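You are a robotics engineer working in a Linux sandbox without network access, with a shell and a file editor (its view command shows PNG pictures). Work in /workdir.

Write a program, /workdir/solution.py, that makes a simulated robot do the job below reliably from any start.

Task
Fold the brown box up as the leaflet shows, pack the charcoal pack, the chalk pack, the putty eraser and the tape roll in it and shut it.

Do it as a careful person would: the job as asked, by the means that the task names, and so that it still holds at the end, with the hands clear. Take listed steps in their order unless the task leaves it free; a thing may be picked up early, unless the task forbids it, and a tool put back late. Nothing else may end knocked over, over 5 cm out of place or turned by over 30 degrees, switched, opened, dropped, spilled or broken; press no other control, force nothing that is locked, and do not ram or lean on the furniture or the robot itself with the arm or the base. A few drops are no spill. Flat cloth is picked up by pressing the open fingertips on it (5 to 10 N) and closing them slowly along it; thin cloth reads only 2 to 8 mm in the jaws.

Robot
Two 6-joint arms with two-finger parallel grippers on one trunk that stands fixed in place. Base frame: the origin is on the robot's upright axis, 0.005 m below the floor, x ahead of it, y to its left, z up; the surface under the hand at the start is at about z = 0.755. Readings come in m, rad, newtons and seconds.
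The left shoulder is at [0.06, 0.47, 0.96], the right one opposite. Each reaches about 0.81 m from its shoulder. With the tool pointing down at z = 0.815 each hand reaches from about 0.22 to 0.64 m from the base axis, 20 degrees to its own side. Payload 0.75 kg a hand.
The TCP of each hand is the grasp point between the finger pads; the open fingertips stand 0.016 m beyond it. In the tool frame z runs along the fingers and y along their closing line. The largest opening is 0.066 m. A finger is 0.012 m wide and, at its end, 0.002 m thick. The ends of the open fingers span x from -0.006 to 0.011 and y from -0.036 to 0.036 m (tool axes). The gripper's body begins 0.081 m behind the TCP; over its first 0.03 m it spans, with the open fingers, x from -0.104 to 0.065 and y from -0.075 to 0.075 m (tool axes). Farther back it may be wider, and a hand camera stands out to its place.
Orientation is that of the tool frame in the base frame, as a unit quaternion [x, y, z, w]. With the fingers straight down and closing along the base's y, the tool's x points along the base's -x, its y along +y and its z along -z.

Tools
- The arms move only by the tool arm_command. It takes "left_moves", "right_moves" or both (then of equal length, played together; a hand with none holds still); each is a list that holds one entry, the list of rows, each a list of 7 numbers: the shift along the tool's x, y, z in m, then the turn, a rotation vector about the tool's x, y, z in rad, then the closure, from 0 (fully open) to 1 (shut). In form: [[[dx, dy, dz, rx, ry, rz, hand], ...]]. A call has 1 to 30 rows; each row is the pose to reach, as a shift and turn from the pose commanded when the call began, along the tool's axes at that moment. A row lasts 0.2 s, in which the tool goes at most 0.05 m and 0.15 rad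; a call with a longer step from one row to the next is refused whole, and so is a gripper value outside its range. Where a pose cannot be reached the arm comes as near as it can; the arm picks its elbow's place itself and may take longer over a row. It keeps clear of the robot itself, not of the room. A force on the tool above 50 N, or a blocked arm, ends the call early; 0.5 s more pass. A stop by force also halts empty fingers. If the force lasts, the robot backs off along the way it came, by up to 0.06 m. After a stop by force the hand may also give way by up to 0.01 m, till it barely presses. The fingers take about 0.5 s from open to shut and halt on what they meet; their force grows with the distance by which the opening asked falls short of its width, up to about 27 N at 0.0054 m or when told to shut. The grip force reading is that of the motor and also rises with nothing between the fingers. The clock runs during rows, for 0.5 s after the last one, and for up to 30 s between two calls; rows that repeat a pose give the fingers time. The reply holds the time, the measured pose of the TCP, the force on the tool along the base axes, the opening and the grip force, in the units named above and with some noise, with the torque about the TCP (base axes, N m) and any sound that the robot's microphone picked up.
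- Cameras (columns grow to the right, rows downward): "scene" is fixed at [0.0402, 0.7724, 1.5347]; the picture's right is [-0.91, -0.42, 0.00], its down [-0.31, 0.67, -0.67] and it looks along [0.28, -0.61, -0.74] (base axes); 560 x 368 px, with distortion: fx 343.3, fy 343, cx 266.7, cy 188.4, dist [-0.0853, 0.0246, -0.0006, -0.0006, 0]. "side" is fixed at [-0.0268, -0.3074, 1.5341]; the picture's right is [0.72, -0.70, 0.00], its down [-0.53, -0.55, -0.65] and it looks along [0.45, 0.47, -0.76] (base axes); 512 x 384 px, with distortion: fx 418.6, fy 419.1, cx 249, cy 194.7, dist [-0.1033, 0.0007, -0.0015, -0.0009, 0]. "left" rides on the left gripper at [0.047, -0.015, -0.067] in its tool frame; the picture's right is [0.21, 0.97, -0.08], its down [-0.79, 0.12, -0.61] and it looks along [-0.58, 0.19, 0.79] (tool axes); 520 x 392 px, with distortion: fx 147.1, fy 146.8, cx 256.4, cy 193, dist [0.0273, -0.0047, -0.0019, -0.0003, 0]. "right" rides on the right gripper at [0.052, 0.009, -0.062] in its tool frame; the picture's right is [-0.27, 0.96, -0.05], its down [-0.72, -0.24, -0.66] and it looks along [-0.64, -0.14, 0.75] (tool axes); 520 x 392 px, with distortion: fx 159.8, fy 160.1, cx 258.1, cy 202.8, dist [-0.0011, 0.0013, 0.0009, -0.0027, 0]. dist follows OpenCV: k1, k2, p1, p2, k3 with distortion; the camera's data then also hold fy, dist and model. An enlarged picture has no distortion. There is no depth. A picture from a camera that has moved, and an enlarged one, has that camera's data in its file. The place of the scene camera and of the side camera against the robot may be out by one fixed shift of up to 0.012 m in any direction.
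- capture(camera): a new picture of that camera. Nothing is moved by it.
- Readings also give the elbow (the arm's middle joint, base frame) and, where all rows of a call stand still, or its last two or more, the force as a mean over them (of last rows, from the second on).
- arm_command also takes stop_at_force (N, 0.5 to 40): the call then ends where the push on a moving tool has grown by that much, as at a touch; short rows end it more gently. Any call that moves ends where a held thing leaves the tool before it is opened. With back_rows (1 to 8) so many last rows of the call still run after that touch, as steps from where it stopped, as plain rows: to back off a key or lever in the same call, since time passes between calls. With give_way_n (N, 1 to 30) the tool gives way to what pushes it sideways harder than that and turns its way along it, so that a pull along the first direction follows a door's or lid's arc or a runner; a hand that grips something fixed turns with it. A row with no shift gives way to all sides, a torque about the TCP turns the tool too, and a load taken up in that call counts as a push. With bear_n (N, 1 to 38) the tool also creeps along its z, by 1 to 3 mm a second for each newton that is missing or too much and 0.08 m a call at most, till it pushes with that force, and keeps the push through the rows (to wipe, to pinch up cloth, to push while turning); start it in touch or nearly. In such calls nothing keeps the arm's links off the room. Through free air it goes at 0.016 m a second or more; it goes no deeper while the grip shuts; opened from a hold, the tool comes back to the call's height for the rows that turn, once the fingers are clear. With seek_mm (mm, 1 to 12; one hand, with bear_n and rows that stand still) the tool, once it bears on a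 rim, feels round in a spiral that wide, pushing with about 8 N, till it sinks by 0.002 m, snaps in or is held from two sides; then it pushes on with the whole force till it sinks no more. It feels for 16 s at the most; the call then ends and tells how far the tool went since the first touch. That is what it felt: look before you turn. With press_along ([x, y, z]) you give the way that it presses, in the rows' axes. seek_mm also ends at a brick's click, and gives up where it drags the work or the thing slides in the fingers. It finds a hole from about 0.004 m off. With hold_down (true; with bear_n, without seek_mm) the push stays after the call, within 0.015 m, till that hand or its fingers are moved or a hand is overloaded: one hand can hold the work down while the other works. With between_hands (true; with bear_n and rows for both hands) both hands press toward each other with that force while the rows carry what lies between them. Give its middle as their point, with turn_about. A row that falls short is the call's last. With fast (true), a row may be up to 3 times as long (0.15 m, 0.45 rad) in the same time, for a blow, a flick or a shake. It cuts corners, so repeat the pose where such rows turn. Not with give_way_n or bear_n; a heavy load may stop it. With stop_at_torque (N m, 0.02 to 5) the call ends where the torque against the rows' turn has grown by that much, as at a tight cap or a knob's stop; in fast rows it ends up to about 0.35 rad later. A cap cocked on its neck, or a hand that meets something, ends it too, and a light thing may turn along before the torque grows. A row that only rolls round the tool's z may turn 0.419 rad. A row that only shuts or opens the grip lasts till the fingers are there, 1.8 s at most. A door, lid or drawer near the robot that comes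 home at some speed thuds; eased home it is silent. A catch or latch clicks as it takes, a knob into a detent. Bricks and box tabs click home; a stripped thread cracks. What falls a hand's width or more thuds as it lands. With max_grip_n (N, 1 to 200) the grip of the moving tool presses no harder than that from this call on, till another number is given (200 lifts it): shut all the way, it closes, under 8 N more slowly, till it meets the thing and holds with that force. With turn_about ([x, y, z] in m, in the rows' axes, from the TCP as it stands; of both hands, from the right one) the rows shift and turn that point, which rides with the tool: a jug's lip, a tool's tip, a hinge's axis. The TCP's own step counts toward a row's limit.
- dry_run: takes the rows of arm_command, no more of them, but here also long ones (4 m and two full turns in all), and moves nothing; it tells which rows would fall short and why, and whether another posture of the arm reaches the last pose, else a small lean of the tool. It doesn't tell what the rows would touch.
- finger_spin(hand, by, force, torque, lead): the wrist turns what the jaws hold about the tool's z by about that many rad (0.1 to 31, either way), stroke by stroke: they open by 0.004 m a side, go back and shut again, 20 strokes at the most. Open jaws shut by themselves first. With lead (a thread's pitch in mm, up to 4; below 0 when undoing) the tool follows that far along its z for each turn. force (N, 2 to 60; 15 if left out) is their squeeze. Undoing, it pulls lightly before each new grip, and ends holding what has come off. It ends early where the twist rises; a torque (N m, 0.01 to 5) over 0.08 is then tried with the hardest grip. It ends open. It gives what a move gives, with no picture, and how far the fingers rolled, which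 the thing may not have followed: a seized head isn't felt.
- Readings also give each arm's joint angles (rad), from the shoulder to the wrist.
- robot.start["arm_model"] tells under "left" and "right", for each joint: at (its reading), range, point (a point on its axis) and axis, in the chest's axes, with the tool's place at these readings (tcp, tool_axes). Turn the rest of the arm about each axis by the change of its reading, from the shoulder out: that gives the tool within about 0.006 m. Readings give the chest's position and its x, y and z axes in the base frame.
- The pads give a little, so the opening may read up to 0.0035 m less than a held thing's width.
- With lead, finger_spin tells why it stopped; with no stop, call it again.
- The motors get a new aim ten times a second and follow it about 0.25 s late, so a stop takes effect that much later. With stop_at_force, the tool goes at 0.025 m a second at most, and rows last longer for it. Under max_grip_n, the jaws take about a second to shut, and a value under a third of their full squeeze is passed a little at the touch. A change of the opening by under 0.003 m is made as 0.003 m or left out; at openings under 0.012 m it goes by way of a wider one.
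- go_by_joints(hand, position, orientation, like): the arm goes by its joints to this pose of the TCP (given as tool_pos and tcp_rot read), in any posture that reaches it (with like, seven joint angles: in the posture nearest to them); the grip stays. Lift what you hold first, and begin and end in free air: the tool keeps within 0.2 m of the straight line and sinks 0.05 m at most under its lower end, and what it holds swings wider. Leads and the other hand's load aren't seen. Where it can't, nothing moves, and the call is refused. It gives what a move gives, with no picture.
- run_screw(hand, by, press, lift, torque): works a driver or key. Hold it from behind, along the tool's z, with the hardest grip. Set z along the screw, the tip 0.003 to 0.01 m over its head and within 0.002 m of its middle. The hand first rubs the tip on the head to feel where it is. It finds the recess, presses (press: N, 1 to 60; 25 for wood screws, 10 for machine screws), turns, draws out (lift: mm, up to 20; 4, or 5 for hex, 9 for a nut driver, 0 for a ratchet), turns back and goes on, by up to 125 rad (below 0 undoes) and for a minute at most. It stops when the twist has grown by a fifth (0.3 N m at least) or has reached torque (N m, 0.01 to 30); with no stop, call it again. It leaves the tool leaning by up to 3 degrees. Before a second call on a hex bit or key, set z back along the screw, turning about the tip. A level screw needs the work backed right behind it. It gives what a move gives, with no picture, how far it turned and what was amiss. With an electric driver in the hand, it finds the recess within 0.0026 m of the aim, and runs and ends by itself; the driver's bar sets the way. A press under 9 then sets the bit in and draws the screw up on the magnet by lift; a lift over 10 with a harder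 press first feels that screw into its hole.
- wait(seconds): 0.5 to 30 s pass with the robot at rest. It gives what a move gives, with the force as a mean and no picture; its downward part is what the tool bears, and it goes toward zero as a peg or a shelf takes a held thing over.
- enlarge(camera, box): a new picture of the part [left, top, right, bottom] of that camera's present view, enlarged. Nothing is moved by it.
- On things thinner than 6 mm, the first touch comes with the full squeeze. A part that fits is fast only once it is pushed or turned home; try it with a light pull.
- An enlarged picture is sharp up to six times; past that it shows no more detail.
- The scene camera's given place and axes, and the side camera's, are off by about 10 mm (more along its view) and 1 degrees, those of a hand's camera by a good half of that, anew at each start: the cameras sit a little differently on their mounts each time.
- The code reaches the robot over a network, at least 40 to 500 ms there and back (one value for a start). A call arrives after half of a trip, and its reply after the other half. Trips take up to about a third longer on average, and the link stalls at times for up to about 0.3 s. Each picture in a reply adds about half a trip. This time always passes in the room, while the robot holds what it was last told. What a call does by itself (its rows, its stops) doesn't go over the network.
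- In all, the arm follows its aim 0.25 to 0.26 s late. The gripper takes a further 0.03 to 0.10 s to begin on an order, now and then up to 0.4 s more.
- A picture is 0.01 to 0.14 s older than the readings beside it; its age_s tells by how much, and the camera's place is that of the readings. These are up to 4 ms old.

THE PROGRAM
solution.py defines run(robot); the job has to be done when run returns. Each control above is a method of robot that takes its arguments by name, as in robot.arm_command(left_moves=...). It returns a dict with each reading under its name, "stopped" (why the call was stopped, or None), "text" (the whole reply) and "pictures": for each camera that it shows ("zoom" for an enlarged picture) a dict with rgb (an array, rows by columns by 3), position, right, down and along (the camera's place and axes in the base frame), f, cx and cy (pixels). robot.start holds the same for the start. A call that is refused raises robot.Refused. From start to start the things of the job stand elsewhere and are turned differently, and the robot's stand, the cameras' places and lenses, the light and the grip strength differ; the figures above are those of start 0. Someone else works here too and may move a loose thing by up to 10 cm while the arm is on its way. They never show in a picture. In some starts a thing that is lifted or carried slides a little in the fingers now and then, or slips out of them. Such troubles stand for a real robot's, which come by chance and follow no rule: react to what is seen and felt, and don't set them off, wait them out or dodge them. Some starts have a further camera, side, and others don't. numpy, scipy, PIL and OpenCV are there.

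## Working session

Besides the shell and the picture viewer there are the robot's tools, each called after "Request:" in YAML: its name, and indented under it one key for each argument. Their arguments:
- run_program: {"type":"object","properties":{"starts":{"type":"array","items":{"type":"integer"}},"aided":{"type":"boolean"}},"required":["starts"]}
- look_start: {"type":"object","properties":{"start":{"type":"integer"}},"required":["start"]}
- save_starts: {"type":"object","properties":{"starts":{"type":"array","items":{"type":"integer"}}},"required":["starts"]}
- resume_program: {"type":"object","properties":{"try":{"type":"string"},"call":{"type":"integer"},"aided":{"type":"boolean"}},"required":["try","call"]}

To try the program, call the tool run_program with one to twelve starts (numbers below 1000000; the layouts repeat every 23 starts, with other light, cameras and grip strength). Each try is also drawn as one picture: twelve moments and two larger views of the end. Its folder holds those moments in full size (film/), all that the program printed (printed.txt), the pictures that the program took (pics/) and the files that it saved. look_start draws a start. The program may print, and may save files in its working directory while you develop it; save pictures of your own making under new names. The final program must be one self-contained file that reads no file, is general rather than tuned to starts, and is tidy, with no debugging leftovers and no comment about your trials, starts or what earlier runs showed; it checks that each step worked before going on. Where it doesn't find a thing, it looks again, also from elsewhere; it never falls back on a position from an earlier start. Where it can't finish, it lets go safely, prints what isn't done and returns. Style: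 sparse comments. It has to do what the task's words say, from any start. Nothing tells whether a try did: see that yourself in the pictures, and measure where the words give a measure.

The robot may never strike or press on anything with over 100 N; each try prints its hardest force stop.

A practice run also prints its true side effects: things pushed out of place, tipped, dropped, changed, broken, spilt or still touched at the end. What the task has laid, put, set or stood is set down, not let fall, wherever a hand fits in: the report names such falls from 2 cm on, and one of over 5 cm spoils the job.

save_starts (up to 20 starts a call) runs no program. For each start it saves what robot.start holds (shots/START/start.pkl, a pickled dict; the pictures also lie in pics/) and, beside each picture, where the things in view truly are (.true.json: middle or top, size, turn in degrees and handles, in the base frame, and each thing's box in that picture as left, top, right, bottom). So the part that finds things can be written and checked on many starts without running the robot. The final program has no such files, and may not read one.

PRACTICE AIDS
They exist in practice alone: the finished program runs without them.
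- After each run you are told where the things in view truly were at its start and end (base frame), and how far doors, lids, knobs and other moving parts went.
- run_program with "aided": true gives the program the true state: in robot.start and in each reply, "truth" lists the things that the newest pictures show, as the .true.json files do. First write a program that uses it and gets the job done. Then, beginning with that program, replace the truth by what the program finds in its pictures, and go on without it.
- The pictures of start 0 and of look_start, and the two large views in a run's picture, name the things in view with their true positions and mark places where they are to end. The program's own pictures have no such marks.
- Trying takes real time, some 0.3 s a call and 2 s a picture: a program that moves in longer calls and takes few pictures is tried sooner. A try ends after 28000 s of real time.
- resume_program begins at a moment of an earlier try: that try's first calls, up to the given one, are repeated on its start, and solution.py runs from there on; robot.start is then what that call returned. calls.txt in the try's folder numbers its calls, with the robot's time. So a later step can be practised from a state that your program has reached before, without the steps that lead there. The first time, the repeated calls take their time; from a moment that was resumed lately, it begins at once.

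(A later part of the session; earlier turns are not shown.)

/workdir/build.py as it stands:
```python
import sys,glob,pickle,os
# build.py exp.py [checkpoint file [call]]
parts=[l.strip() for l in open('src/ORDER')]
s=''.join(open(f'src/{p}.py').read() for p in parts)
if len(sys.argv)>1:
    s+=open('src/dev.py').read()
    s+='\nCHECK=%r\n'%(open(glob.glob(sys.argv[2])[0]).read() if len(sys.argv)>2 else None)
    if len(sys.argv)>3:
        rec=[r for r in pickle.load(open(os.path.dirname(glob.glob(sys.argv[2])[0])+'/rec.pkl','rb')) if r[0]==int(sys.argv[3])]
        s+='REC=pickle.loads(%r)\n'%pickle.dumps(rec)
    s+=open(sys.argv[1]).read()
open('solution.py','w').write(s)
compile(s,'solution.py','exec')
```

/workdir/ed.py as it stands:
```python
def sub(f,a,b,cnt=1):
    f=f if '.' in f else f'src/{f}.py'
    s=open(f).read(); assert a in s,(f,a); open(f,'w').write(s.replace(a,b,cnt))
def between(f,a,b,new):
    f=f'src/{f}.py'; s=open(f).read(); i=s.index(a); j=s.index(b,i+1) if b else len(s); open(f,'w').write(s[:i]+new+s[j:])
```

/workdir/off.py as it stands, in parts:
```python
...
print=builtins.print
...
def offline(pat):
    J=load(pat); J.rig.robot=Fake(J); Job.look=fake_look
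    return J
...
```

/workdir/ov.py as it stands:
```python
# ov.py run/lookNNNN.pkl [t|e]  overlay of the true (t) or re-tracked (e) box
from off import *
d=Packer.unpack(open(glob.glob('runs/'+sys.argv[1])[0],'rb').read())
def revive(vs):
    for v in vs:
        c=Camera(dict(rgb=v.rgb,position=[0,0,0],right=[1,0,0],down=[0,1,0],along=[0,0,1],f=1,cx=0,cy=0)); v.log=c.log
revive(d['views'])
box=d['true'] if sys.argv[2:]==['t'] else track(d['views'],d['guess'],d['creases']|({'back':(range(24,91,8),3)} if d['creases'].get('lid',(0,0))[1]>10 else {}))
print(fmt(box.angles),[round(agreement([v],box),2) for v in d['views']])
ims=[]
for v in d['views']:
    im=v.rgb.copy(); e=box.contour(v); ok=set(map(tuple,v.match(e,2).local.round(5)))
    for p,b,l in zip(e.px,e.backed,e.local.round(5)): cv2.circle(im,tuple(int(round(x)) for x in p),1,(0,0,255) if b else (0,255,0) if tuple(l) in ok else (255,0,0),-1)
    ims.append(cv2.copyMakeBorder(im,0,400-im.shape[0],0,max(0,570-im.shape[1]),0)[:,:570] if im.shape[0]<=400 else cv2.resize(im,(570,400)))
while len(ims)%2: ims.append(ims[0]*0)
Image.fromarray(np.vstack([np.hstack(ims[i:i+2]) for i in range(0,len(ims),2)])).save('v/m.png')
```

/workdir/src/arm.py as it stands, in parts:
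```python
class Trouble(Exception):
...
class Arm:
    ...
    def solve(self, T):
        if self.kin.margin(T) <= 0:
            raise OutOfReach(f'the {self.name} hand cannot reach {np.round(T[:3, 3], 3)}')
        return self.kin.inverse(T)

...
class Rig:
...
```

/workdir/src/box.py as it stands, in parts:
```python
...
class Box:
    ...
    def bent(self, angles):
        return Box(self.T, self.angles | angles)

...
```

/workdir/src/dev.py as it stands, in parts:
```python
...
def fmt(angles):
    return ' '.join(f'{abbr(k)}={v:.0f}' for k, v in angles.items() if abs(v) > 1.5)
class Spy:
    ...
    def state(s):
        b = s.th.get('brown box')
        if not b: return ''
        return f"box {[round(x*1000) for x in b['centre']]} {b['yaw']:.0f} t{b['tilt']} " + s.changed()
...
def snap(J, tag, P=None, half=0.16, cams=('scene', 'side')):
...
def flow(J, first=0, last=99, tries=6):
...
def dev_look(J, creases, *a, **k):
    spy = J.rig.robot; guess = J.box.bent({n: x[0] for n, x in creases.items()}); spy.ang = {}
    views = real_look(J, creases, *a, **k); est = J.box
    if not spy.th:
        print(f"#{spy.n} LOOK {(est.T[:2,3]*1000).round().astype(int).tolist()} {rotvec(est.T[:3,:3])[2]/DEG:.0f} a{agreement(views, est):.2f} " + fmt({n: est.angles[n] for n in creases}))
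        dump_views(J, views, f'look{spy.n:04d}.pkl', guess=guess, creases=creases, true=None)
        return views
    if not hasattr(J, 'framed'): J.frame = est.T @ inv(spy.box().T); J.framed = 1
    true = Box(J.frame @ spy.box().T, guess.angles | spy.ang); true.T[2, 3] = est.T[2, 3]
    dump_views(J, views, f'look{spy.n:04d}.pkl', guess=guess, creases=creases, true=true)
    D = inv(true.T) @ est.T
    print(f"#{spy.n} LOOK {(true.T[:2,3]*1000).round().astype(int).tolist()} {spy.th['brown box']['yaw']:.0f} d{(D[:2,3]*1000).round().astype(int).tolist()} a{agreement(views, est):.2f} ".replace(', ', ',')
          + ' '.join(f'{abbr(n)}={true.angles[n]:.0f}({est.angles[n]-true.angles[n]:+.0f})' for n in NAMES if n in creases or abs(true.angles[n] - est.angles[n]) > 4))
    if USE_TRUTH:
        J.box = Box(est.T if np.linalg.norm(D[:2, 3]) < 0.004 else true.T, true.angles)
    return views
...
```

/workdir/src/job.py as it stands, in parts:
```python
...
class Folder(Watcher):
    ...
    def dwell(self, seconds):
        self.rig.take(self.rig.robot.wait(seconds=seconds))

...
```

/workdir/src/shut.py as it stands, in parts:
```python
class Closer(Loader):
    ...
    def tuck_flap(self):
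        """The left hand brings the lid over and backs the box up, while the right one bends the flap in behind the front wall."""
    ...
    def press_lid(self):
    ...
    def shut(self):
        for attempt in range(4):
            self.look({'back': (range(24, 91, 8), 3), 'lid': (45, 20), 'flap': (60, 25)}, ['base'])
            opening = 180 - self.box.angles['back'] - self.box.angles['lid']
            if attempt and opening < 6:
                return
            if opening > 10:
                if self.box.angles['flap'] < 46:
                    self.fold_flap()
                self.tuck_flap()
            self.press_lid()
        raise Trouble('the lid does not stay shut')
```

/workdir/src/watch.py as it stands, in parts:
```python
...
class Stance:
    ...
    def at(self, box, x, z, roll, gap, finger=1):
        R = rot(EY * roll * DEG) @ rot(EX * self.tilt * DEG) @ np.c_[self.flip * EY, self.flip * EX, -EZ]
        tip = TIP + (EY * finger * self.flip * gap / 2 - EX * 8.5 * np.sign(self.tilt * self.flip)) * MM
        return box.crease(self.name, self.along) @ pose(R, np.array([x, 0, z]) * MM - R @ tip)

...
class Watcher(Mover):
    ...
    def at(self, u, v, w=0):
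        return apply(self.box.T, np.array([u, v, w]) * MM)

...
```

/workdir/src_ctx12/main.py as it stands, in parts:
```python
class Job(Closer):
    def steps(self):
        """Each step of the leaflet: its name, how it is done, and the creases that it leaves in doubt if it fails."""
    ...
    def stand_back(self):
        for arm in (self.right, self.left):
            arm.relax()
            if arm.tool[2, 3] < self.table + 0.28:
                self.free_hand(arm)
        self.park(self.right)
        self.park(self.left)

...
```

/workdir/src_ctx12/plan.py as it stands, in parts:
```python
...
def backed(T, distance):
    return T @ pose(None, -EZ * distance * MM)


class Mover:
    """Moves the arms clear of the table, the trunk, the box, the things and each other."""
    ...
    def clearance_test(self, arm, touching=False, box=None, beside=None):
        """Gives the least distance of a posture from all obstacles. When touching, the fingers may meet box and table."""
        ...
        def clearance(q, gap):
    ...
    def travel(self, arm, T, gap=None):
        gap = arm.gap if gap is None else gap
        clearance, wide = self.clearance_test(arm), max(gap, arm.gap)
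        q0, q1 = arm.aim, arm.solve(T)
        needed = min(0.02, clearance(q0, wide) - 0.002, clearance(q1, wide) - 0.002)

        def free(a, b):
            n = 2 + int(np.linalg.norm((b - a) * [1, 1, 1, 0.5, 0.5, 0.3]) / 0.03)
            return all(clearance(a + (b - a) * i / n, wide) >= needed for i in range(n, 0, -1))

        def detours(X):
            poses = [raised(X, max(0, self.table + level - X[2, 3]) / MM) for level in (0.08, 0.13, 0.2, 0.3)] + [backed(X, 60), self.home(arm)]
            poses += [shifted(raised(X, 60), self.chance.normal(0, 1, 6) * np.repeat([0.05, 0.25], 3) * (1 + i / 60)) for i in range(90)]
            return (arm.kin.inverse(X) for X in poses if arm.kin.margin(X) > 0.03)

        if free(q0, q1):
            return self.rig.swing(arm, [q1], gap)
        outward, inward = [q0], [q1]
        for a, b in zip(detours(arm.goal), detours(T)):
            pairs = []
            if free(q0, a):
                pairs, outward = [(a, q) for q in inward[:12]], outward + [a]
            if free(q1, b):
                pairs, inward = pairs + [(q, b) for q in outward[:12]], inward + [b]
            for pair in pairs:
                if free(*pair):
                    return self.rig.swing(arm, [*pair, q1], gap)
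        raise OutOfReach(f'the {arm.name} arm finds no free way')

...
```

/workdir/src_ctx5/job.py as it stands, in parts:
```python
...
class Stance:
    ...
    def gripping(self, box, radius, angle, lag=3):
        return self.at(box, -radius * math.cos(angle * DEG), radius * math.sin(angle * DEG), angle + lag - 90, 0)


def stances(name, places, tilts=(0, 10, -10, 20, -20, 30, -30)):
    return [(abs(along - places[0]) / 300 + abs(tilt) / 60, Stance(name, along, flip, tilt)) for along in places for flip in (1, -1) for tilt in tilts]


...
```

```bash
cd /workdir && cat ev.py; ls *.py | tr '\n' ' '; cat src/job.py
```

```text
# ev.py pattern [stride]: re-track saved looks, compare with truth
from off import *
import time
def revive(vs):
    for v in vs: v.log=Camera(dict(rgb=v.rgb,position=[0,0,0],right=[1,0,0],down=[0,1,0],along=[0,0,1],f=1,cx=0,cy=0)).log
fs=sorted(glob.glob('runs/'+sys.argv[1]))[::int(sys.argv[2]) if len(sys.argv)>2 else 1]; A=[];E=[];P=[]
for f in fs:
    d=Packer.unpack(open(f,'rb').read()); revive(d['views']); t=d['true']
    b=track(d['views'],d['guess'],d['creases']|({'back':(range(24,91,8),3)} if d['creases'].get('lid',(0,0))[1]>10 else {})); a=agreement(d['views'],b)
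    e={k:b.angles[k]-t.angles[k] for k in d['creases']}; p=np.linalg.norm((inv(t.T)@b.T)[:2,3])*1000
    A.append(a); P.append(p); E+=list(e.values())
    if a<0.66 or p>2.5 or max(map(abs,e.values()),default=0)>5: print(f[5:],f'a{a:.2f} d{p:.1f}',' '.join(f'{abbr(k)}={t.angles[k]:.0f}({x:+.0f})' for k,x in e.items()))
print(len(A),'agree',np.percentile(A,[0,10,50]).round(2),'pos',np.percentile(P,[50,90,100]).round(1),'ang',np.percentile(np.abs(E),[50,90,100]).round(1))
a1.py a10.py a11.py a12.py a13.py a14.py a15.py a16.py a17.py a2.py a3.py a4.py a5.py a6.py a7.py a8.py a9.py build.py d2.py dump.py ed.py ev.py lib.py mont.py off.py ov.py r2.py rec.py rect.py solution.py t1.py t10.py t11.py t12.py t13.py t14.py t15.py t16.py t17.py t18.py t19.py t2.py t3.py t4.py t5.py t6.py t7.py t8.py t9.py top.py 

CURLED_ANYHOW = {'front': (range(33, 91, 7), 3), 'top': ((6, 22, 42, 82), 6), 'inner': (75, 13)}


class Folder(Watcher):
    def __init__(self, robot):
        super().__init__(robot)
        self.keeps = 0.59

    def dwell(self, seconds):
        self.rig.take(self.rig.robot.wait(seconds=seconds))

    def carry(self, goal, lift=0):
        """Slides the box, held in the left hand, to a better place."""
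        start, grip = self.box.T, inv(self.box.T) @ raised(self.left.goal, lift)
        P = apply(inv(start), placed(self.box.frames()[EDGE_PANEL], EDGE_POINT))[::4]
        needed, path = min(self.board_distance(apply(start, P)), 15 * MM), []
        for s in np.linspace(0, 1, 7)[1:]:
            T = blend(start, goal, s)
            while self.board_distance(apply(T, P)) < needed:
                T[1, 3] += 3 * MM
            path.append(T @ grip)
        self.rig.move(self.left, path, step=8 * MM)
        self.box = Box(goal, self.box.angles)

    def roll_up(self, name, roll, push, lift=0):
        """Turns the left hand, and with it the clamped panel, about the crease, and lets go."""
        arm, rig, C, T = self.left, self.rig, self.box.crease(name), self.left.goal

        def turned(angle, height):
            return raised(turn_about(C[:3, 3], C[:3, 1] * angle * DEG) @ T, height)

        rig.move(arm, [turned(a, lift * min(a / 30, 1)) for a in range(5, roll + 1, 5)], step=5 * MM, push=push, rest=12)
        rig.move(arm, [turned(roll - 18, lift / 2)], step=5 * MM, push=push)
        rig.move(arm, [turned(roll - 20, 2)], 52 * MM, rest=1)
        rig.move(arm, [turned(0, 8), turned(0, 75)])

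    def pry(self, name):
        """Lifts a flat side by its back ear, gripped edge to edge. With the outer fingertip against the ear, the inner one is over the slit."""
        arm, rig, angle = self.left, self.rig, max(self.box.angles[name], 0) * DEG
        gap = 40.2 * math.cos(angle) - 2.3 * math.sin(angle) + self.chance.uniform(-0.5, 0.3)
        options = [(cost + (55 - roll) / 60, (s, roll)) for cost, s in stances(name, [112], (0, 6, -6)) for roll in (55, 45, 35, 25)]
        here, there = self.box, Box(self.station(FRONT_STATION))
        s, roll = self.choose(arm, options, lambda o: [o[0].at(box, 0, z, t, gap) for box, z, t in (
            (here, 60, -3), (here, 2, -3), (there, 2, 0), (there, 2, o[1] / 2), (there, 6, o[1]))])
        self.approach(arm, s.at(here, 0.5, 1.5, -2.6, gap), (gap + 16) * MM)
        rig.move(arm, [arm.goal], push=-4 * EZ, rest=1)
        rig.move(arm, [arm.goal], gap * MM, rest=3, max_grip_n=200)
        rig.move(arm, [s.at(here, 3, -1.5, 0, gap)], step=1 * MM, push=-4 * EZ)
        rig.move(arm, [arm.goal], push=-11 * EZ, rest=1)
        rig.move(arm, [arm.goal], (gap - 9) * MM, push=-11 * EZ, rest=3)
        if abs(arm.opening / MM - gap + 2) > 2.5:
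            rig.move(arm, [raised(arm.goal, 60)], 50 * MM)
            return 0
        self.carry(there.T, 1)
        self.roll_up(name, roll, -2 * EZ, 2)
        return roll

    def lever(self, name):
        """Raises a lifted side further: one fingertip pins the crease, the other clamps the cut edge."""
        arm, rig, press = self.left, self.rig, -12 * EZ
        x, _, z = apply(inv(self.box.crease(name)), self.box.point(name, name[1] * 136.5, 0)) / MM
        gap = 7 - x + min(z / 6, 3)
        options = [(cost + (50 - roll) / 40, (s, roll)) for cost, s in stances(name, (0, 35, -35, 70, -70)) for roll in (50, 40, 30)]
        s, roll = self.choose(arm, options, lambda o: [o[0].at(self.box, 2, z, t, gap) for z, t in ((60, 0), (2, 0), (2, o[1] / 2), (12, o[1]))])
        self.approach(arm, s.at(self.box, 2, 1.5, -1, gap), gap * MM)
        rig.move(arm, [arm.goal], push=press, rest=1)
        rig.move(arm, [s.at(self.box, 1, 1.5, -1, gap - 9)], (gap - 24) * MM, push=press, rest=3, max_grip_n=9)
        self.roll_up(name, roll, press)
        return self.box.angles[name] + roll

    def bend_over(self, name):
        """Takes a half-raised side between the fingers and bends it well past upright, as it springs back."""
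        arm, rig = self.left, self.rig
        options = [(cost + abs(lean - 15) / 30, (s, lean)) for cost, s in stances(name, (0, 35, -35, 70, -70))
                   for lean in (5, 10, 15, 20) if self.box.angles[name] + lean > 60]
        found = next(self.ranked(arm, options, lambda o: [o[0].at(self.box, 2, z, -o[1], 42) for z in (70, 12)]
                                 + [o[0].gripping(self.box, 16, a) for a in (100, 134)], 30 * MM), None)
        if found is None:
            return self.lever(name)
        s, lean = found
        self.approach(arm, s.at(self.box, 2, 14, -lean, 42), 42 * MM)
        x = 1.5 - 11 * math.tan((lean + 2) * DEG)
        gaps = np.array([30, 24, 18, 14, 10, 6, 3, 0])
        rig.move(arm, [s.at(self.box, x, 11, -lean, max(g, 3)) for g in gaps], gaps * MM, step=2 * MM, rest=2, max_grip_n=22)
        rig.move(arm, [s.gripping(self.box, 11.5, 85)], step=5 * MM)
        self.box = self.box.bent({name: 85})
        self.carry(self.station(FRONT_STATION))
        rig.move(arm, [s.gripping(self.box, 11.5, a, 5) for a in (100, 115, 125, 135)], step=5 * MM)
        self.dwell(10)
        rig.move(arm, [s.gripping(self.box, 11.5, a, 0) for a in (120, 100, 86)], step=5 * MM)
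        self.let_go(arm, 36)
        return 135

    def raise_side(self, name):
        for _ in range(12):
            reached = self.pry(name) if self.box.angles[name] < 12 else self.bend_over(name)
            self.look({name: (max(self.keeps * reached, self.box.angles[name]), 14)})
            if reached == 135 and self.box.angles[name] > 66:
                return
        raise Trouble('a side does not stay up')

    def ridge_holds(self, places, height=47):
        """The side of the shut fingers lies on the doubled front wall; their tips would slide off it."""
        return [(cost + abs(roll + 58) / 60, s.at(self.box, 22, height - 15 * math.tan((66 + roll) * DEG), roll, 0))
                for cost, s in stances('front', places, (0, 12, -12, 24, -24)) for roll in (-45, -52, -58, -66)]

    def flat_holds(self, side):
        arm = self.right
        holds = [(abs(turn) / 900 + abs(swing) / 300, self.leaning(arm, p, turn, least, rot(EZ * swing * DEG) @ self.toward_shoulder(arm, p)))
                 for p in [self.at(side * u, -182, 1.5) for u in (70, 35, 0, -35)]
                 for least in (0, 15, 30, 45) for turn in (0, 70, -70, 140, -140) for swing in (0, 40, -40)]
        return [(cost + 1 + T[2, 2], T) for cost, T in holds]

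    def steady(self, holds, options, poses_of, box=None):
        """Picks one of the options for the left hand, and has the right one hold the box down out of its way."""
        self.park(self.left)
        self.park(self.right)
        option, T = self.choose_both(self.left, options, poses_of, holds, lambda T: [T, raised(T, 50)], box=box)
        self.press_on(self.right, [(0, T)])
        return option

    def press_on(self, arm, holds, force=10):
        T = self.choose(arm, holds, lambda T: [T], 0, Box(self.box.T))
        self.approach(arm, T, 0)
        self.rig.move(arm, [T], push=-force * EZ, rest=1)

    def withdraw(self, arm):
        self.rise(arm, 50)
        self.park(arm)

    def turn_ear(self, name):
        arm, rig, side = self.left, self.rig, name[1]
        end = side * (1 if name[0] == 'back ear' else -1)
        first, most = self.box.angles[name], min(86 / self.keeps, 155)

        def held(angle, flip, tilt, lift=0):
            T = endwise(self.box, name, side * (8 + lift), end, 35, angle, flip)
            tip, closing = apply(T, TIP), T[:3, 1]
            return turn_about(tip, 0.7 * np.cross(closing, closing * [1, 1, 0])) @ turn_about(tip, closing * tilt * DEG) @ T

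        sweep = np.linspace(first, most, 16)
        grip = self.steady(self.flat_holds(-side) if name[0] == 'front ear' else self.ridge_holds((-30, -60)),
                           [(abs(tilt) / 40, (flip, tilt)) for flip in (1, -1) for tilt in (0, 10, -10, 20, -20)],
                           lambda g: [held(first, *g, 50)] + [held(a, *g) for a in sweep[::3]])
        self.approach(arm, held(first, *grip), 24 * MM, 45, 18)
        rig.move(arm, [arm.goal], 0, rest=4, max_grip_n=11)
        rig.move(arm, [held(a, *grip) for a in sweep])
        self.dwell(10)
        rest = most * self.keeps
        rig.move(arm, [held(a, *grip) for a in np.linspace(most, rest + 3, 7)])
        rig.move(arm, [arm.goal], 22 * MM, rest=2)
        self.rise(arm, 55)
        self.withdraw(self.right)
        self.confirm(name, 76, {name: (rest, 20)})

    def grasp(self, arm, T):
        self.approach(arm, T, 30 * MM, 65, 38)
        self.rig.move(arm, [T], 0, rest=4, max_grip_n=22)
        if not 1 * MM < arm.opening < 13 * MM:
            raise Trouble('a wall of the box is not in the fingers')

    def open_upward(self, arm, gap):
        """Takes the push off first, and keeps the lower fingertip of a leaning hand from meeting the table."""
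        self.rig.move(arm, [raised(arm.goal, 3)])
        self.rig.move(arm, [raised(arm.goal, abs((gap - arm.opening) * arm.goal[2, 1]) / 2 / MM + 1)], gap, step=3 * MM, rest=2, max_grip_n=22)

    def let_go(self, arm, gap=30):
        self.rig.move(arm, [arm.goal], gap * MM, rest=2)
        self.rise(arm)

    def bring_to(self, wish, tolerance=25 * MM):
        """Takes the box by a raised side and slides it to where the next step is within reach."""
        here, there = self.box, Box(self.station(wish), self.box.angles)
        move = inv(here.T) @ there.T
        if np.linalg.norm(move[:3, 3]) + 0.1 * abs(move[0, 1]) < tolerance:
            return
        options = [(cost + side / 5, s) for side in (-1, 1) for cost, s in stances(('side', side), (30, 0, 60, -30, -60))]
        self.park(self.right)
        s = self.choose(self.left, options, lambda s: [s.gripping(box, r, 89, 0) for box in (here, there) for r in (85, 22)], 30 * MM, Box(here.T))
        self.grasp(self.left, s.gripping(here, 22, here.angles[s.name], 0))
        self.carry(there.T)
        self.let_go(self.left)
        self.look({})

    def raise_front(self):
        """The left hand lifts the box by its near side, the right one gets under the front wall and pushes it up."""
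        arm, rig, side = self.right, self.rig, ('side', -1)
        arc = [(-108, 4), (-84, 4), (-77, 17), (-62, 39), (-44, 54), (-24, 63), (-8, 64), (5, 63)]

        def path(option):
            s, rolls = option
            poses = [s.at(self.box, x, z, np.interp(x, (-88, 0), rolls), 0) for x, z in arc]
            return [raised(poses[0], 50)] + poses

        options = [(abs(tilt) / 100 + abs(along + 76) / 200 + abs(a + 45) / 100 + abs(b + 45) / 100, (Stance('front', along, flip, tilt), (a, b)))
                   for along in (-74, -50) for flip in (1, -1) for tilt in (0, 12, -12, 24, -24)
                   for a, b in ((-45, -45), (-35, -45), (-35, -58), (-30, -70))]
        self.park(self.left)
        poses = path(self.choose(arm, options, path, 0))
        s = self.choose(self.left, stances(side, (20, 45, 70)), lambda s: [s.gripping(self.box, r, 85) for r in (80, 22)], 26 * MM,
                        beside=[arm.solve(T) for T in poses])
        self.approach(arm, poses[1], 0)
        self.grasp(self.left, s.gripping(self.box, 22, self.box.angles[side], 0))
        upright = s.gripping(self.box, 22, 88, 3)
        rig.move(self.left, [upright, raised(upright, 28)], step=5 * MM)
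        rig.move(arm, poses[2:3], step=5 * MM)
        rig.move(self.left, [upright], step=5 * MM, push=-3 * EZ)
        rig.move(arm, poses[3:], step=5 * MM, push=self.way(0, 2, 0))
        self.dwell(10)
        rig.move(arm, poses[:4:-1] + [backed(poses[5], 45)], step=5 * MM)
        self.park(arm)
        self.let_go(self.left)
        self.confirm('front', 43, {'front': (52, 10), 'top': (5, 5), 'inner': (1, 3)})

    def curled(self, angles):
        return self.box.bent(dict(zip(('front', 'top', 'inner'), angles)))

    def crease_inner(self):
        """Bends the inner wall on its own crease; only pushed, it would give at the wall's top instead."""
        arm, rig = self.left, self.rig
        rest = np.array([self.box.angles[k] for k in ('front', 'top', 'inner')])
        front, top = min(rest[0], 30), rest[1] + 11

        def path(option):
            s, most = option
            stages = [rest + [0, 0, max(70 - rest.sum(), 0)], (front + 8, top, 50), (front, top, 75), (front, top, most - front - top)]
            poses = [s.gripping(self.curled(a), 11, a[2], 6 * (a[2] > 45)) for a in stages]
            return [backed(poses[0], 48)] + poses

        options = [(cost + (148 - most) / 20, (s, most)) for cost, s in stances('inner', (0, 15, -15)) for most in (148, 143, 138, 133)]
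        s, most = self.choose(arm, options, path, 10 * MM, box=self.curled((0, 0, 0)))
        poses = path((s, most))
        self.travel(arm, poses[0], 36 * MM)
        rig.settle(arm, 1.5 * MM)
        rig.move(arm, poses[1:2], step=5 * MM)
        rig.move(arm, poses[1:2], 0, rest=5, max_grip_n=22)
        rig.move(arm, poses[2:], step=5 * MM, push=-5 * EZ)
        rig.settle(arm, 2 * MM)
        self.dwell(10)
        inner = self.keeps * (most - front - top)
        rig.move(arm, [s.gripping(self.curled((*rest[:2], inner)), 11, inner, 0)], step=5 * MM)
        rig.move(arm, [arm.goal], 30 * MM, rest=2)
        rig.move(arm, [backed(arm.goal, 50)])
        self.confirm('inner', 44, {'front': (rest[0] - 2, 5), 'top': (rest[1], 3), 'inner': (inner, 12)})

    def sink(self, arm, least, most):
        """Pushes down harder and harder till the hand has got to its goal."""
        for force in range(least, most + 1, 3):
            if arm.error()[2] < -3 * MM:
                self.rig.move(arm, [arm.goal], push=-force * EZ, rest=1)

    def on_inner(self, angles, radius):
        """x and z, across the front crease, of a spot on the inner wall's outer face."""
        return apply(inv(self.box.crease('front')), self.curled(angles).point('inner', 0, -148.5 - radius, -1.5))[::2] / MM

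    def tucking(self, option):
        """Poses and gaps by which the lower finger pushes the front wall upright and the upper one folds the inner wall over the ears."""
        s, last = option
        front, top, inner = (self.box.angles[k] for k in ('front', 'top', 'inner'))
        gaps = [65] * 6
        poses = [s.at(self.box, -27 * math.cos(a * DEG) - 1.5, 27 * math.sin(a * DEG), -55, 65, -1) for a in (front - 12, front + 10, 75, 91, 87)]
        for angle in np.linspace(inner, 132 - top, 6):
            x, z = self.on_inner((90, top, angle), 26)
            roll = min(-math.atan2(z - 27, x + 1.5) / DEG, last)
            gaps.append((x + 1.5) / math.cos(roll * DEG))
            poses.append(s.at(self.box, x, z, roll, gaps[-1]))
        return [backed(poses[0], 60)] + poses, np.array(gaps) * MM

    def tuck_inner(self, option):
        arm, rig = self.right, self.rig
        poses, gaps = self.tucking(option)
        self.travel(arm, poses[0], gaps[0])
        rig.move(arm, poses[1:2])
        rig.settle(arm, 2 * MM)
        rig.move(arm, poses[2:5], step=4 * MM, push=self.way(0, 1.5, 0), max_grip_n=12)
        rig.move(arm, poses[5:7], gaps[5:7], step=2 * MM)
        rig.move(arm, poses[7:], gaps[7:], step=2 * MM, push=-6 * EZ, rest=1)
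        self.sink(arm, 9, 15 if option[1] > -40 else 9)
        self.rise(self.left, 70)
        tip = apply(inv(self.box.crease('front')) @ arm.tool, TIP - EY * option[0].flip * arm.opening / 2)
        self.box = Box(pose(None, self.way(0, tip[0] + HALF_CARD)) @ self.box.T, self.curled((90, 18, 114)).angles)

    def pinching(self, option):
        s, roll = option
        arc = [self.on_inner((90, 20, inner), 37) for inner in (100, 112, 122, 130)]
        return [s.at(self.box, x, z, roll, x + 6) for x, z in arc] + [s.at(self.box, 9, 17, 8, 10)], [(x + 6) * MM for x, _ in arc]

    def pinch_front(self, option):
        """Takes the doubled wall over from the right hand. Rolling inward draws the inner wall down, which bends the wall's top."""
        arm, right, rig = self.left, self.right, self.rig
        poses, gaps = self.pinching(option)
        self.approach(arm, poses[0], gaps[0], 45, 10)
        rig.move(arm, poses[1:4], gaps[1:], step=3 * MM, push=-2 * EZ)
        self.sink(arm, 5, 11)
        for force, roll in zip((9, 15, 22, 200), np.linspace(option[1], 8, 4)):
            gap = max(arm.opening / MM - 5, 10)
            rig.move(arm, [option[0].at(self.box, gap - 1.5, 17, roll, gap)], 2 * MM, step=2 * MM, push=-3 * EZ, rest=3, max_grip_n=force)
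            if force == 9:
                self.open_upward(right, right.gap + 12 * MM)
                rig.move(right, [backed(right.goal, 60)])
            if arm.opening < 10.3 * MM:
                break
        if not 6 * MM < arm.opening < 16 * MM:
            raise Trouble('the inner wall does not go down')
        rig.move(arm, [arm.goal], push=-4 * EZ, rest=1, max_grip_n=6 if arm.opening < 10.5 * MM else 11)

    def press_ridge(self, arm, places):
        """Presses firmly on the doubled front wall, and harder still if its tabs have not clicked."""
        rig, way, force = self.rig, self.way(0, 0.2, -1), 12
        ridges = [(cost, T) for cost, T in self.ridge_holds(places, 52) if self.can_push(arm, T, 44 * way)]
        ridge = self.choose(arm, ridges, lambda T: [raised(T, 40), T], 0)
        self.approach(arm, raised(ridge, 8), 0, 30, 4)
        while force <= (30 if 'click' in rig.heard else 64) and arm.error()[2] < 15 * MM and self.can_push(arm, ridge, force * way):
            rig.move(arm, [ridge], step=3 * MM, push=force * way, rest=2)
            if np.linalg.norm(arm.force) > 43:
                break
            force += 6 if np.linalg.norm(arm.force) < 33 else 2
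        self.dwell(2 if 'click' in rig.heard else 10)

    def seat_tabs(self, arm):
        self.park(self.other(arm))
        self.press_ridge(arm, self.chance.permutation((-30, 0, 30)))
        self.rig.move(arm, [arm.goal], push=-10 * EZ)
        self.withdraw(arm)

    def double_front(self):
        """The right hand folds the inner wall over the ears, the left one pinches it flat, the right one presses the tabs home."""
        arm, right, rig = self.left, self.right, self.rig
        self.park(arm)
        options = [(cost - last / 30, (s, last)) for cost, s in stances('front', (-72, -55), (0, 8, -8, 16, -16)) for last in (-32, -37, -42, -47)]
        pinches = [(cost + (roll + 14) / 15, (s, roll)) for cost, s in stances('front', (40, 56, 72), (0, 10, 20, -10)) for roll in (-14, -7, 0)]
        pinch, tuck = self.choose_both(arm, pinches, lambda o: self.pinching(o)[0], options, lambda o: self.tucking(o)[0],
                                       box=self.curled((90, 57, 123)))
        self.press_on(arm, [(abs(turn) / 900, self.leaning(arm, self.at(-20, 40, 1.5), turn)) for turn in (0, 90, -90)], 20)
        self.tuck_inner(tuck)
        rig.heard = ''
        self.pinch_front(pinch)
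        self.box = self.curled((90, 57, 123))
        self.press_ridge(right, (-55, -70))
        rig.move(arm, [arm.goal], 24 * MM, rest=3)
        rig.move(right, [right.goal], push=-10 * EZ)
        self.withdraw(right)
        rig.move(arm, [pinch[0].at(self.box, 40, 20, 0, 60)], 60 * MM, step=3 * MM, rest=2)
        self.rise(arm, 70)

    def lock_front(self):
        if self.box.angles['front'] < 85:
            self.bring_to(FRONT_STATION)
            self.double_front()
        elif 'click' not in self.rig.heard:
            self.seat_tabs(self.left)
        if 'click' not in self.rig.heard:
            raise Trouble('the tabs of the front wall did not click')
        self.box = self.box.bent({(name, side): 89 for name in ('side', 'front ear') for side in (-1, 1)})
        self.look({'front': (89.5, 1), 'top': (84, 2), 'inner': (95, 2)})

    def raise_back(self):
        """Tips the box over its back crease by the front wall, so that the table bends the back wall up.
        The hand only ever rolls inward on the doubled wall, as rolling outward would draw its tabs."""
        arm, rig = self.left, self.rig

        def tipped(s, box, angle, roll=0):
            C = box.crease('back')
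            return raised(turn_about(C[:3, 3], -C[:3, 1] * angle * DEG) @ s.gripping(box, 16, 90, roll) @ pose(None, s.flip * 3.5 * MM * EY), 3)

        here = self.box
        options = [(cost + abs(y - LID_STATION[1]) * 8 + (88 - most) / 30, (s, there, most)) for y in LID_STATION[1] + np.array([0, 0.04, 0.08, 0.13])
                   for there in [Box(self.station((LID_STATION[0], y)), here.angles)]
                   for cost, s in stances('front', [0], (0, 10, -10)) for most in (88, 78, 68)]
        s, there, most = self.choose(arm, options, lambda o: [raised(tipped(o[0], here, 0), 60)]
                                     + [tipped(o[0], o[1], a, 6) for a in np.linspace(0, o[2], 5)], 20 * MM, Box(here.T))
        self.grasp(arm, raised(tipped(s, here, 0), -3))
        self.carry(there.T)
        rig.move(arm, [tipped(s, there, a, min(a / 3, 2)) for a in np.linspace(0, most, 12)], max_grip_n=200)
        self.dwell(10)
        rig.move(arm, [tipped(s, there, a, 8) for a in np.linspace(most - 6, 0, 12)])
        rig.move(arm, [raised(arm.goal, -4)], step=2 * MM, push=-2 * EZ)
        self.let_go(arm)
        self.confirm('back', 14, {'back': (self.keeps * most - 20, 9), 'lid': (0, 3)}, ['base', 'back'])

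    def pinch(self, T, gap=30, short=32):
        """Slides the left hand's fingers over a panel's edge and shuts them."""
        arm, rig = self.left, self.rig
        self.travel(arm, backed(T, short), gap * MM)
        rig.settle(arm, 1.5 * MM)
        rig.move(arm, [T], step=4 * MM)
        rig.settle(arm, 1.5 * MM)
        rig.move(arm, [T], 0, rest=5, max_grip_n=22)
        if not 1 * MM < arm.opening < 8 * MM:
            raise Trouble('a panel of the box is not in the fingers')

    def unpinch(self):
        self.rig.move(self.left, [self.left.goal], 26 * MM, rest=2)
        self.rig.move(self.left, [backed(self.left.goal, 35)])

    def start_wing(self, name):
        """Takes a flat wing by its end while the lid stands in the air, and turns it up."""
        def path(option):
            s, lead = option
            poses = [s.gripping(self.box, 22, self.box.angles[name], lead)] + [s.gripping(self.box, 22, a, 6) for a in (45, 70, 90, 105)]
            return [backed(poses[0], 36)] + poses

        options = [(abs(tilt - 75) / 100 + lead / 50, (Stance(name, 60, flip, tilt * name[1]), lead))
                   for flip in (1, -1) for tilt in (85, 75, 65, 55) for lead in (0, 12, 24)]
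        poses = path(self.steady(self.ridge_holds((-30, -60)), options, path))
        self.pinch(poses[1], 30, 36)
        self.rig.move(self.left, poses[2:], step=5 * MM)
        self.dwell(5)
        self.rig.move(self.left, [poses[3]], step=5 * MM)
        self.unpinch()
        self.withdraw(self.right)
        self.confirm(name, 40, {'back': (self.box.angles['back'], 4), name: (self.keeps * 107, 14)})

    def fold_wing(self, name, most=162):
        """Lays the lid on the table and bends a wing far over, as it springs back."""
        arm, rig, flat = self.left, self.rig, self.box.bent({'back': 0, 'lid': 0})

        def path(option):
            s, lead, last = option
            first = s.gripping(self.box, 24, self.box.angles[name], lead)
            return ([backed(first, 32), first, s.gripping(self.box, 24, 80)] + [s.gripping(flat, 24, a, 6) for a in (95, 112, last - 6)]
                    + [s.gripping(flat, 24, a, last - a) for a in np.linspace(last - 6, most, 4)[1:]])

        options = [(cost + abs(lead - 10) / 60 + (136 - last) / 20, (s, lead, last))
                   for cost, s in stances(name, (20, 50, -10), (0, 10, -10, 20, -20)) for lead in (0, 10, 20, 30) for last in (136, 130)]
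        option = self.choose(arm, options, path, 10 * MM, flat.bent({name: 0}))
        poses = path(option)
        self.pinch(poses[1])
        rig.move(arm, poses[2:6], step=5 * MM, push=-2 * EZ)
        rig.move(arm, poses[6:], step=3 * MM, push=-12 * EZ, rest=1, max_grip_n=12)
        self.dwell(10)
        rest = self.keeps * most
        rig.move(arm, [poses[5], poses[4], option[0].gripping(self.box.bent({'back': self.box.angles['back'] - 1}), 24, rest + 2, 0)], step=5 * MM)
        self.unpinch()
        self.confirm(name, 86, {'back': (self.box.angles['back'], 4), name: (rest, 8)})

    def fold_flap(self):
        """The flap is bent only a little past square: its spring is what will hold the lid shut."""
        back, lid, flap = (self.box.angles[k] for k in ('back', 'lid', 'flap'))

        def path(option):
            s, lead = option
            poses = [s.gripping(self.box.bent({'back': min(back, 36 + share * (back - 36)), 'lid': share * lid}), 22, angle, lag)
                     for angle, lag, share in ((flap, lead, 1), (56, 6, 0.5), (80, 6, 0.2), (98, 6, 0))]
            return [backed(poses[0], 32)] + poses

        options = [(cost + abs(lead - 10) / 60, (s, lead)) for cost, s in stances('flap', (0, 30, -30)) for lead in (0, 10, 20, 30)]
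        poses = path(self.choose(self.left, options, path, 10 * MM, self.box.bent({'back': min(back, 36), 'lid': 0})))
        self.pinch(poses[1])
        self.rig.move(self.left, poses[2:], step=5 * MM)
        self.dwell(5)
        self.rig.move(self.left, poses[3:1:-1], step=5 * MM)
        self.unpinch()
        self.confirm('flap', 46, {'back': (back, 4), 'lid': (lid / 2, 1 + abs(lid) / 3), 'flap': (self.keeps * 100, 12)})
```

```bash
cd /workdir && cp -r src src_ctx13a && cat > t20.py <<'E'
# t20.py runs : least clearance along each travel, offline from the checkpoints
from off import *
import collections,time
sw=Rig.swing; out=collections.defaultdict(list)
def swing(s,arm,postures,gap=None):
    c=J.clearance_test(arm); q0=arm.aim; g=arm.gap if gap is None else gap
    ends=min(c(q0,g),c(postures[-1],g)); least=1
    for q1 in postures:
        least=min([least]+[c(q,g) for q in np.linspace(q0,q1,2+int(np.linalg.norm(q1-q0)/0.02))]); q0=q1
    f=sys._getframe(2); names=[]
    while len(names)<3 and f.f_code.co_name!='<module>': names.append(f.f_code.co_name); f=f.f_back
    out['<'.join(names)].append((round(least*1000),round(ends*1000)))
    sw(s,arm,postures,gap)
Rig.swing=swing
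t=time.time()
for d in sorted(glob.glob('runs/'+sys.argv[1])):
    for i in list(range(1,17))+[21]:
        J=offline(f'{d}/ck_{i-1:02d}.txt')
        try: list(J.steps())[i][1]() if i<21 else (J.tuck_flap(),J.press_lid())
        except Trouble as e: print(d,i,e)
for k,v in out.items():
    v=np.array(v)
    if v[:,0].min()<15: print(k,len(v),sorted(map(tuple,v.tolist()))[:4])
print(time.time()-t)
E
ls -d runs/08[4-7]*; timeout 550 python3 t20.py '085_start4[89]'
```

```text
runs/084_start47
runs/084_start48
runs/084_start49
runs/084_start50
runs/084_start51
runs/084_start52
runs/085_start20
runs/085_start21
runs/085_start22
runs/086_start115
runs/086_start116
runs/086_start119
runs/086_start122
runs/086_start125
runs/086_start129
runs/086_start131
runs/086_start133
runs/087_start119
0.0004584789276123047
```

```bash
cd /workdir && (OMP_NUM_THREADS=1 timeout 550 python3 t20.py '084_start4[789]' > /tmp/o1 2>&1 &  OMP_NUM_THREADS=1 timeout 550 python3 t20.py '084_start5[012]' > /tmp/o2 2>&1; wait); cat /tmp/o1 /tmp/o2
```

```text
park<withdraw<turn_ear 12 [(10, 10), (12, 12), (13, 14), (18, 18)]
pinch<start_wing 6 [(14, 14), (14, 16), (14, 16), (14, 16)]
100.49250483512878
park<withdraw<turn_ear 12 [(10, 11), (18, 18), (18, 18), (18, 18)]
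pinch<start_wing 6 [(14, 16), (14, 16), (14, 16), (14, 16)]
tuck_flap 9 [(-1, 23), (16, 23), (17, 24), (19, 19)]
104.05265307426453
```

```bash
cd /workdir && grep -h "LOOK" runs/084_*/log.txt | grep "lid=9" | cut -c1-150; cat > /tmp/e.py <<'E'
from ed import *
between('plan',"        clearance, wide = self.clearance_test(arm)","        def detours(X):",'''        clearance, q0, q1 = self.clearance_test(arm), arm.aim, arm.solve(T)
        ends = [(q, clearance(q, gap) - 0.002) for q in (q0, q1)]

        def span(a, b):
            return np.linalg.norm((b - a) * [1, 1, 1, 0.5, 0.5, 0.3])

        def free(a, b):
            """The way may be narrow only near an end that is narrow itself."""
            return all(clearance(q, gap) >= min(0.02, *(room + 0.03 * span(q, end) for end, room in ends))
                       for q in np.linspace(b, a, 2 + int(span(a, b) / 0.03), endpoint=False))

''')
between('job','''        """The flap is bent only a little past square''',"        options = [(cost + abs(lead - 10) / 60, (s, lead)) for cost, s in stances('flap'",'''        """The flap is bent only a little past square: its spring is what will hold the lid shut. This also lifts a sunken lid."""
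        back, lid = max(self.box.angles['back'], 26), self.box.angles['lid']

        def path(option):
            s, lead = option
            first = s.gripping(self.box, 22, self.box.angles['flap'], lead)
            lids = [self.box.bent({'back': min(back, 36 + share * (back - 36)), 'lid': share * lid}) for share in (0.5, 0.2, 0)]
            return [backed(first, 32), first] + [s.gripping(box, 22, angle, 6) for box, angle in zip(lids, (56, 80, 98))]

''')
sub('job',"self.box.bent({'back': min(back, 36), 'lid': 0})))","self.box.bent({'back': min(self.box.angles['back'], 36), 'lid': 0})))")
sub('shut',"range(24, 91, 8)","range(8, 91, 8)")
sub('shut',"if self.box.angles['flap'] < 46:","if self.box.angles['flap'] < 46 or opening > 161:")
E
PYTHONPATH=. python3 /tmp/e.py && sed -n '/def travel/,/def park/p' src/plan.py | head -20 && sed -n '/def fold_flap/,$p' src/job.py
(OMP_NUM_THREADS=1 timeout 550 python3 t20.py '084_start4[789]' > /tmp/o1 2>&1 &  OMP_NUM_THREADS=1 timeout 550 python3 t20.py '084_start5[012]' > /tmp/o2 2>&1; wait); cat /tmp/o1 /tmp/o2
sed -i 's/range(24,91,8)/range(8,91,8)/' ev.py ov.py; python3 ev.py '08[78]_start119/look0[78]*.pkl'
```

```text
#905 LOOK [404,114] 10 d[1,1] a0.69 top=95(-10) inner=84(+11) back=87(+1) lid=94(-3) flap=86(+18)
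#725 LOOK [389,9] 1 d[1,1] a0.84 top=92(-6) inner=87(+8) back=87(+1) lid=95(-4) flap=85(-21)
#797 LOOK [391,59] 6 d[1,-1] a0.71 top=92(-10) inner=87(+11) back=87(+0) lid=95(-4) flap=85(-23)
#808 LOOK [396,22] 2 d[3,-1] a0.69 top=92(-8) inner=87(+8) back=87(-1) lid=95(-3) flap=85(+27)
#777 LOOK [415,103] 5 d[-1,1] a0.69 top=92(-7) inner=87(+8) back=87(+1) lid=95(-5) flap=85(+29)
#844 LOOK [393,7] 0 d[0,0] a0.72 top=92(-8) inner=87(+8) back=87(+1) lid=95(-5) flap=85(-24)
    def travel(self, arm, T, gap=None):
        gap = arm.gap if gap is None else gap
        clearance, q0, q1 = self.clearance_test(arm), arm.aim, arm.solve(T)
        ends = [(q, clearance(q, gap) - 0.002) for q in (q0, q1)]

        def span(a, b):
            return np.linalg.norm((b - a) * [1, 1, 1, 0.5, 0.5, 0.3])

        def free(a, b):
            """The way may be narrow only near an end that is narrow itself."""
            return all(clearance(q, gap) >= min(0.02, *(room + 0.03 * span(q, end) for end, room in ends))
                       for q in np.linspace(b, a, 2 + int(span(a, b) / 0.03), endpoint=False))

        def detours(X):
            poses = [raised(X, max(0, self.table + level - X[2, 3]) / MM) for level in (0.08, 0.13, 0.2, 0.3)] + [backed(X, 60), self.home(arm)]
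            poses += [shifted(raised(X, 60), self.chance.normal(0, 1, 6) * np.repeat([0.05, 0.25], 3) * (1 + i / 60)) for i in range(90)]
            return (arm.kin.inverse(X) for X in poses if arm.kin.margin(X) > 0.03)

        if free(q0, q1):
            return self.rig.swing(arm, [q1], gap)
    def fold_flap(self):
        """The flap is bent only a little past square: its spring is what will hold the lid shut. This also lifts a sunken lid."""
        back, lid = max(self.box.angles['back'], 26), self.box.angles['lid']

        def path(option):
            s, lead = option
            first = s.gripping(self.box, 22, self.box.angles['flap'], lead)
            lids = [self.box.bent({'back': min(back, 36 + share * (back - 36)), 'lid': share * lid}) for share in (0.5, 0.2, 0)]
            return [backed(first, 32), first] + [s.gripping(box, 22, angle, 6) for box, angle in zip(lids, (56, 80, 98))]

        options = [(cost + abs(lead - 10) / 60, (s, lead)) for cost, s in stances('flap', (0, 30, -30)) for lead in (0, 10, 20, 30)]
        poses = path(self.choose(self.left, options, path, 10 * MM, self.box.bent({'back': min(self.box.angles['back'], 36), 'lid': 0})))
        self.pinch(poses[1])
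        self.rig.move(self.left, poses[2:], step=5 * MM)
        self.dwell(5)
        self.rig.move(self.left, poses[3:1:-1], step=5 * MM)
        self.unpinch()
        self.confirm('flap', 46, {'back': (back, 4), 'lid': (lid / 2, 1 + abs(lid) / 3), 'flap': (self.keeps * 100, 12)})
park<withdraw<turn_ear 12 [(10, 10), (12, 12), (13, 14), (18, 18)]
pinch<start_wing 6 [(14, 14), (16, 16), (16, 16), (16, 16)]
106.98577213287354
park<withdraw<turn_ear 12 [(10, 11), (18, 18), (18, 18), (18, 18)]
108.05536317825317Traceback (most recent call last):
  File "/workdir/ev.py", line 9, in <module>
    b=track(d['views'],d['guess'],d['creases']|({'back':(range(8,91,8),3)} if d['creases'].get('lid',(0,0))[1]>10 else {})); a=agreement(d['views'],b)
  File "<string>", line 720, in track
  File "<string>", line 560, in search
  File "<string>", line 255, in rims
  File "<string>", line 233, in frames
ValueError: operands could not be broadcast together with shapes (3,) (9,) 
```

```bash
cd /workdir && sed -i 's/guess = J.box.bent({n: x\[0\] for n, x in creases.items()})/guess = J.box.bent({n: np.mean(x[0]) for n, x in creases.items()})/' src/dev.py && sed -i "s/revive(d\['views'\]); t=d\['true'\]/revive(d['views']); t=d['true']; d['guess'].angles={k:np.mean(x) for k,x in d['guess'].angles.items()}; t.angles={k:np.mean(x) for k,x in t.angles.items()}/" ev.py && sed -i "s/^revive(d\['views'\])/revive(d['views']); d['guess'].angles={k:np.mean(x) for k,x in d['guess'].angles.items()}/" ov.py && python3 ev.py '08[78]_start119/look0[78]*.pkl'; python3 ov.py 084_start47/look0905.pkl
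```

```text
087_start119/look0703.pkl a0.87 d1.1 back=29(-2) lid=45(-45) flap=60(-4)
087_start119/look0762.pkl a0.84 d0.6 back=18(-1) lid=45(-47) flap=60(-7)
088_start119/look0703.pkl a0.87 d1.2 back=29(-2) lid=45(-45) flap=60(-4)
088_start119/look0759.pkl a0.85 d0.9 back=18(-1) lid=45(-47) flap=60(-7)
6 agree [0.84 0.85 0.86] pos [1.1 1.2 1.2] ang [ 1.8 45.2 46.8]
front=89 top=84 inner=95 back=88 lid=90 flap=104 s-=89 fe-=89 be-=87 w-=96 s+=89 fe+=89 be+=87 w+=99 [0.74, 0.57, 0.76, 0.75]
```

View /workdir/v/m.png

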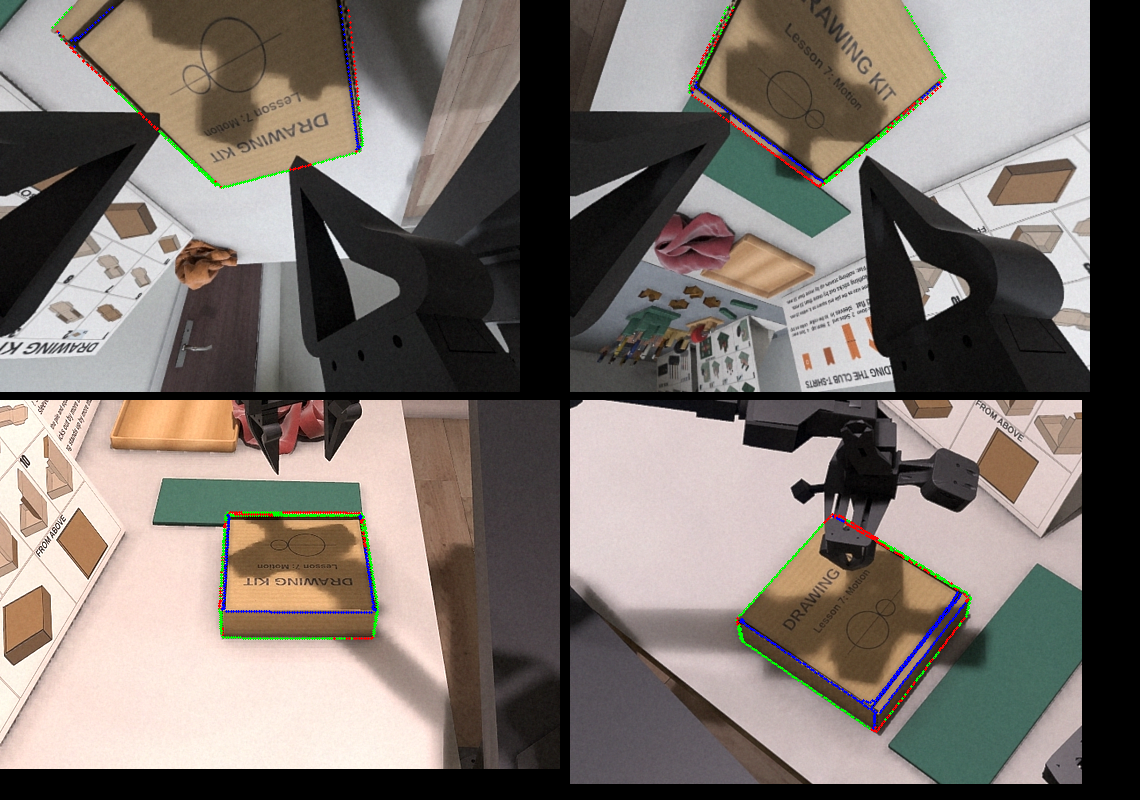

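```bash
cd /workdir && cat > src/e5.py <<'E'
def experiment(J,rig,L,R,spy):
    # the lid is let go once it has come over
    ch=Mover.choose; state=[1]
    def f(J,arm,options,poses_of,*a,**k):
        if state and poses_of.__name__=='catching':
            state.pop(); raise Trouble('injected')
        return ch(J,arm,options,poses_of,*a,**k)
    Mover.choose=f
    flow(J,21,21,6)
    J.stand_back(); J.dwell(20); snap(J,'end',J.at(0,0,50),0.16,('scene',)); print('#END',fmt(spy.ang))
E
python3 build.py src/e5.py 'runs/087_start119/ck_21.txt'
```

```text
(no output)
```

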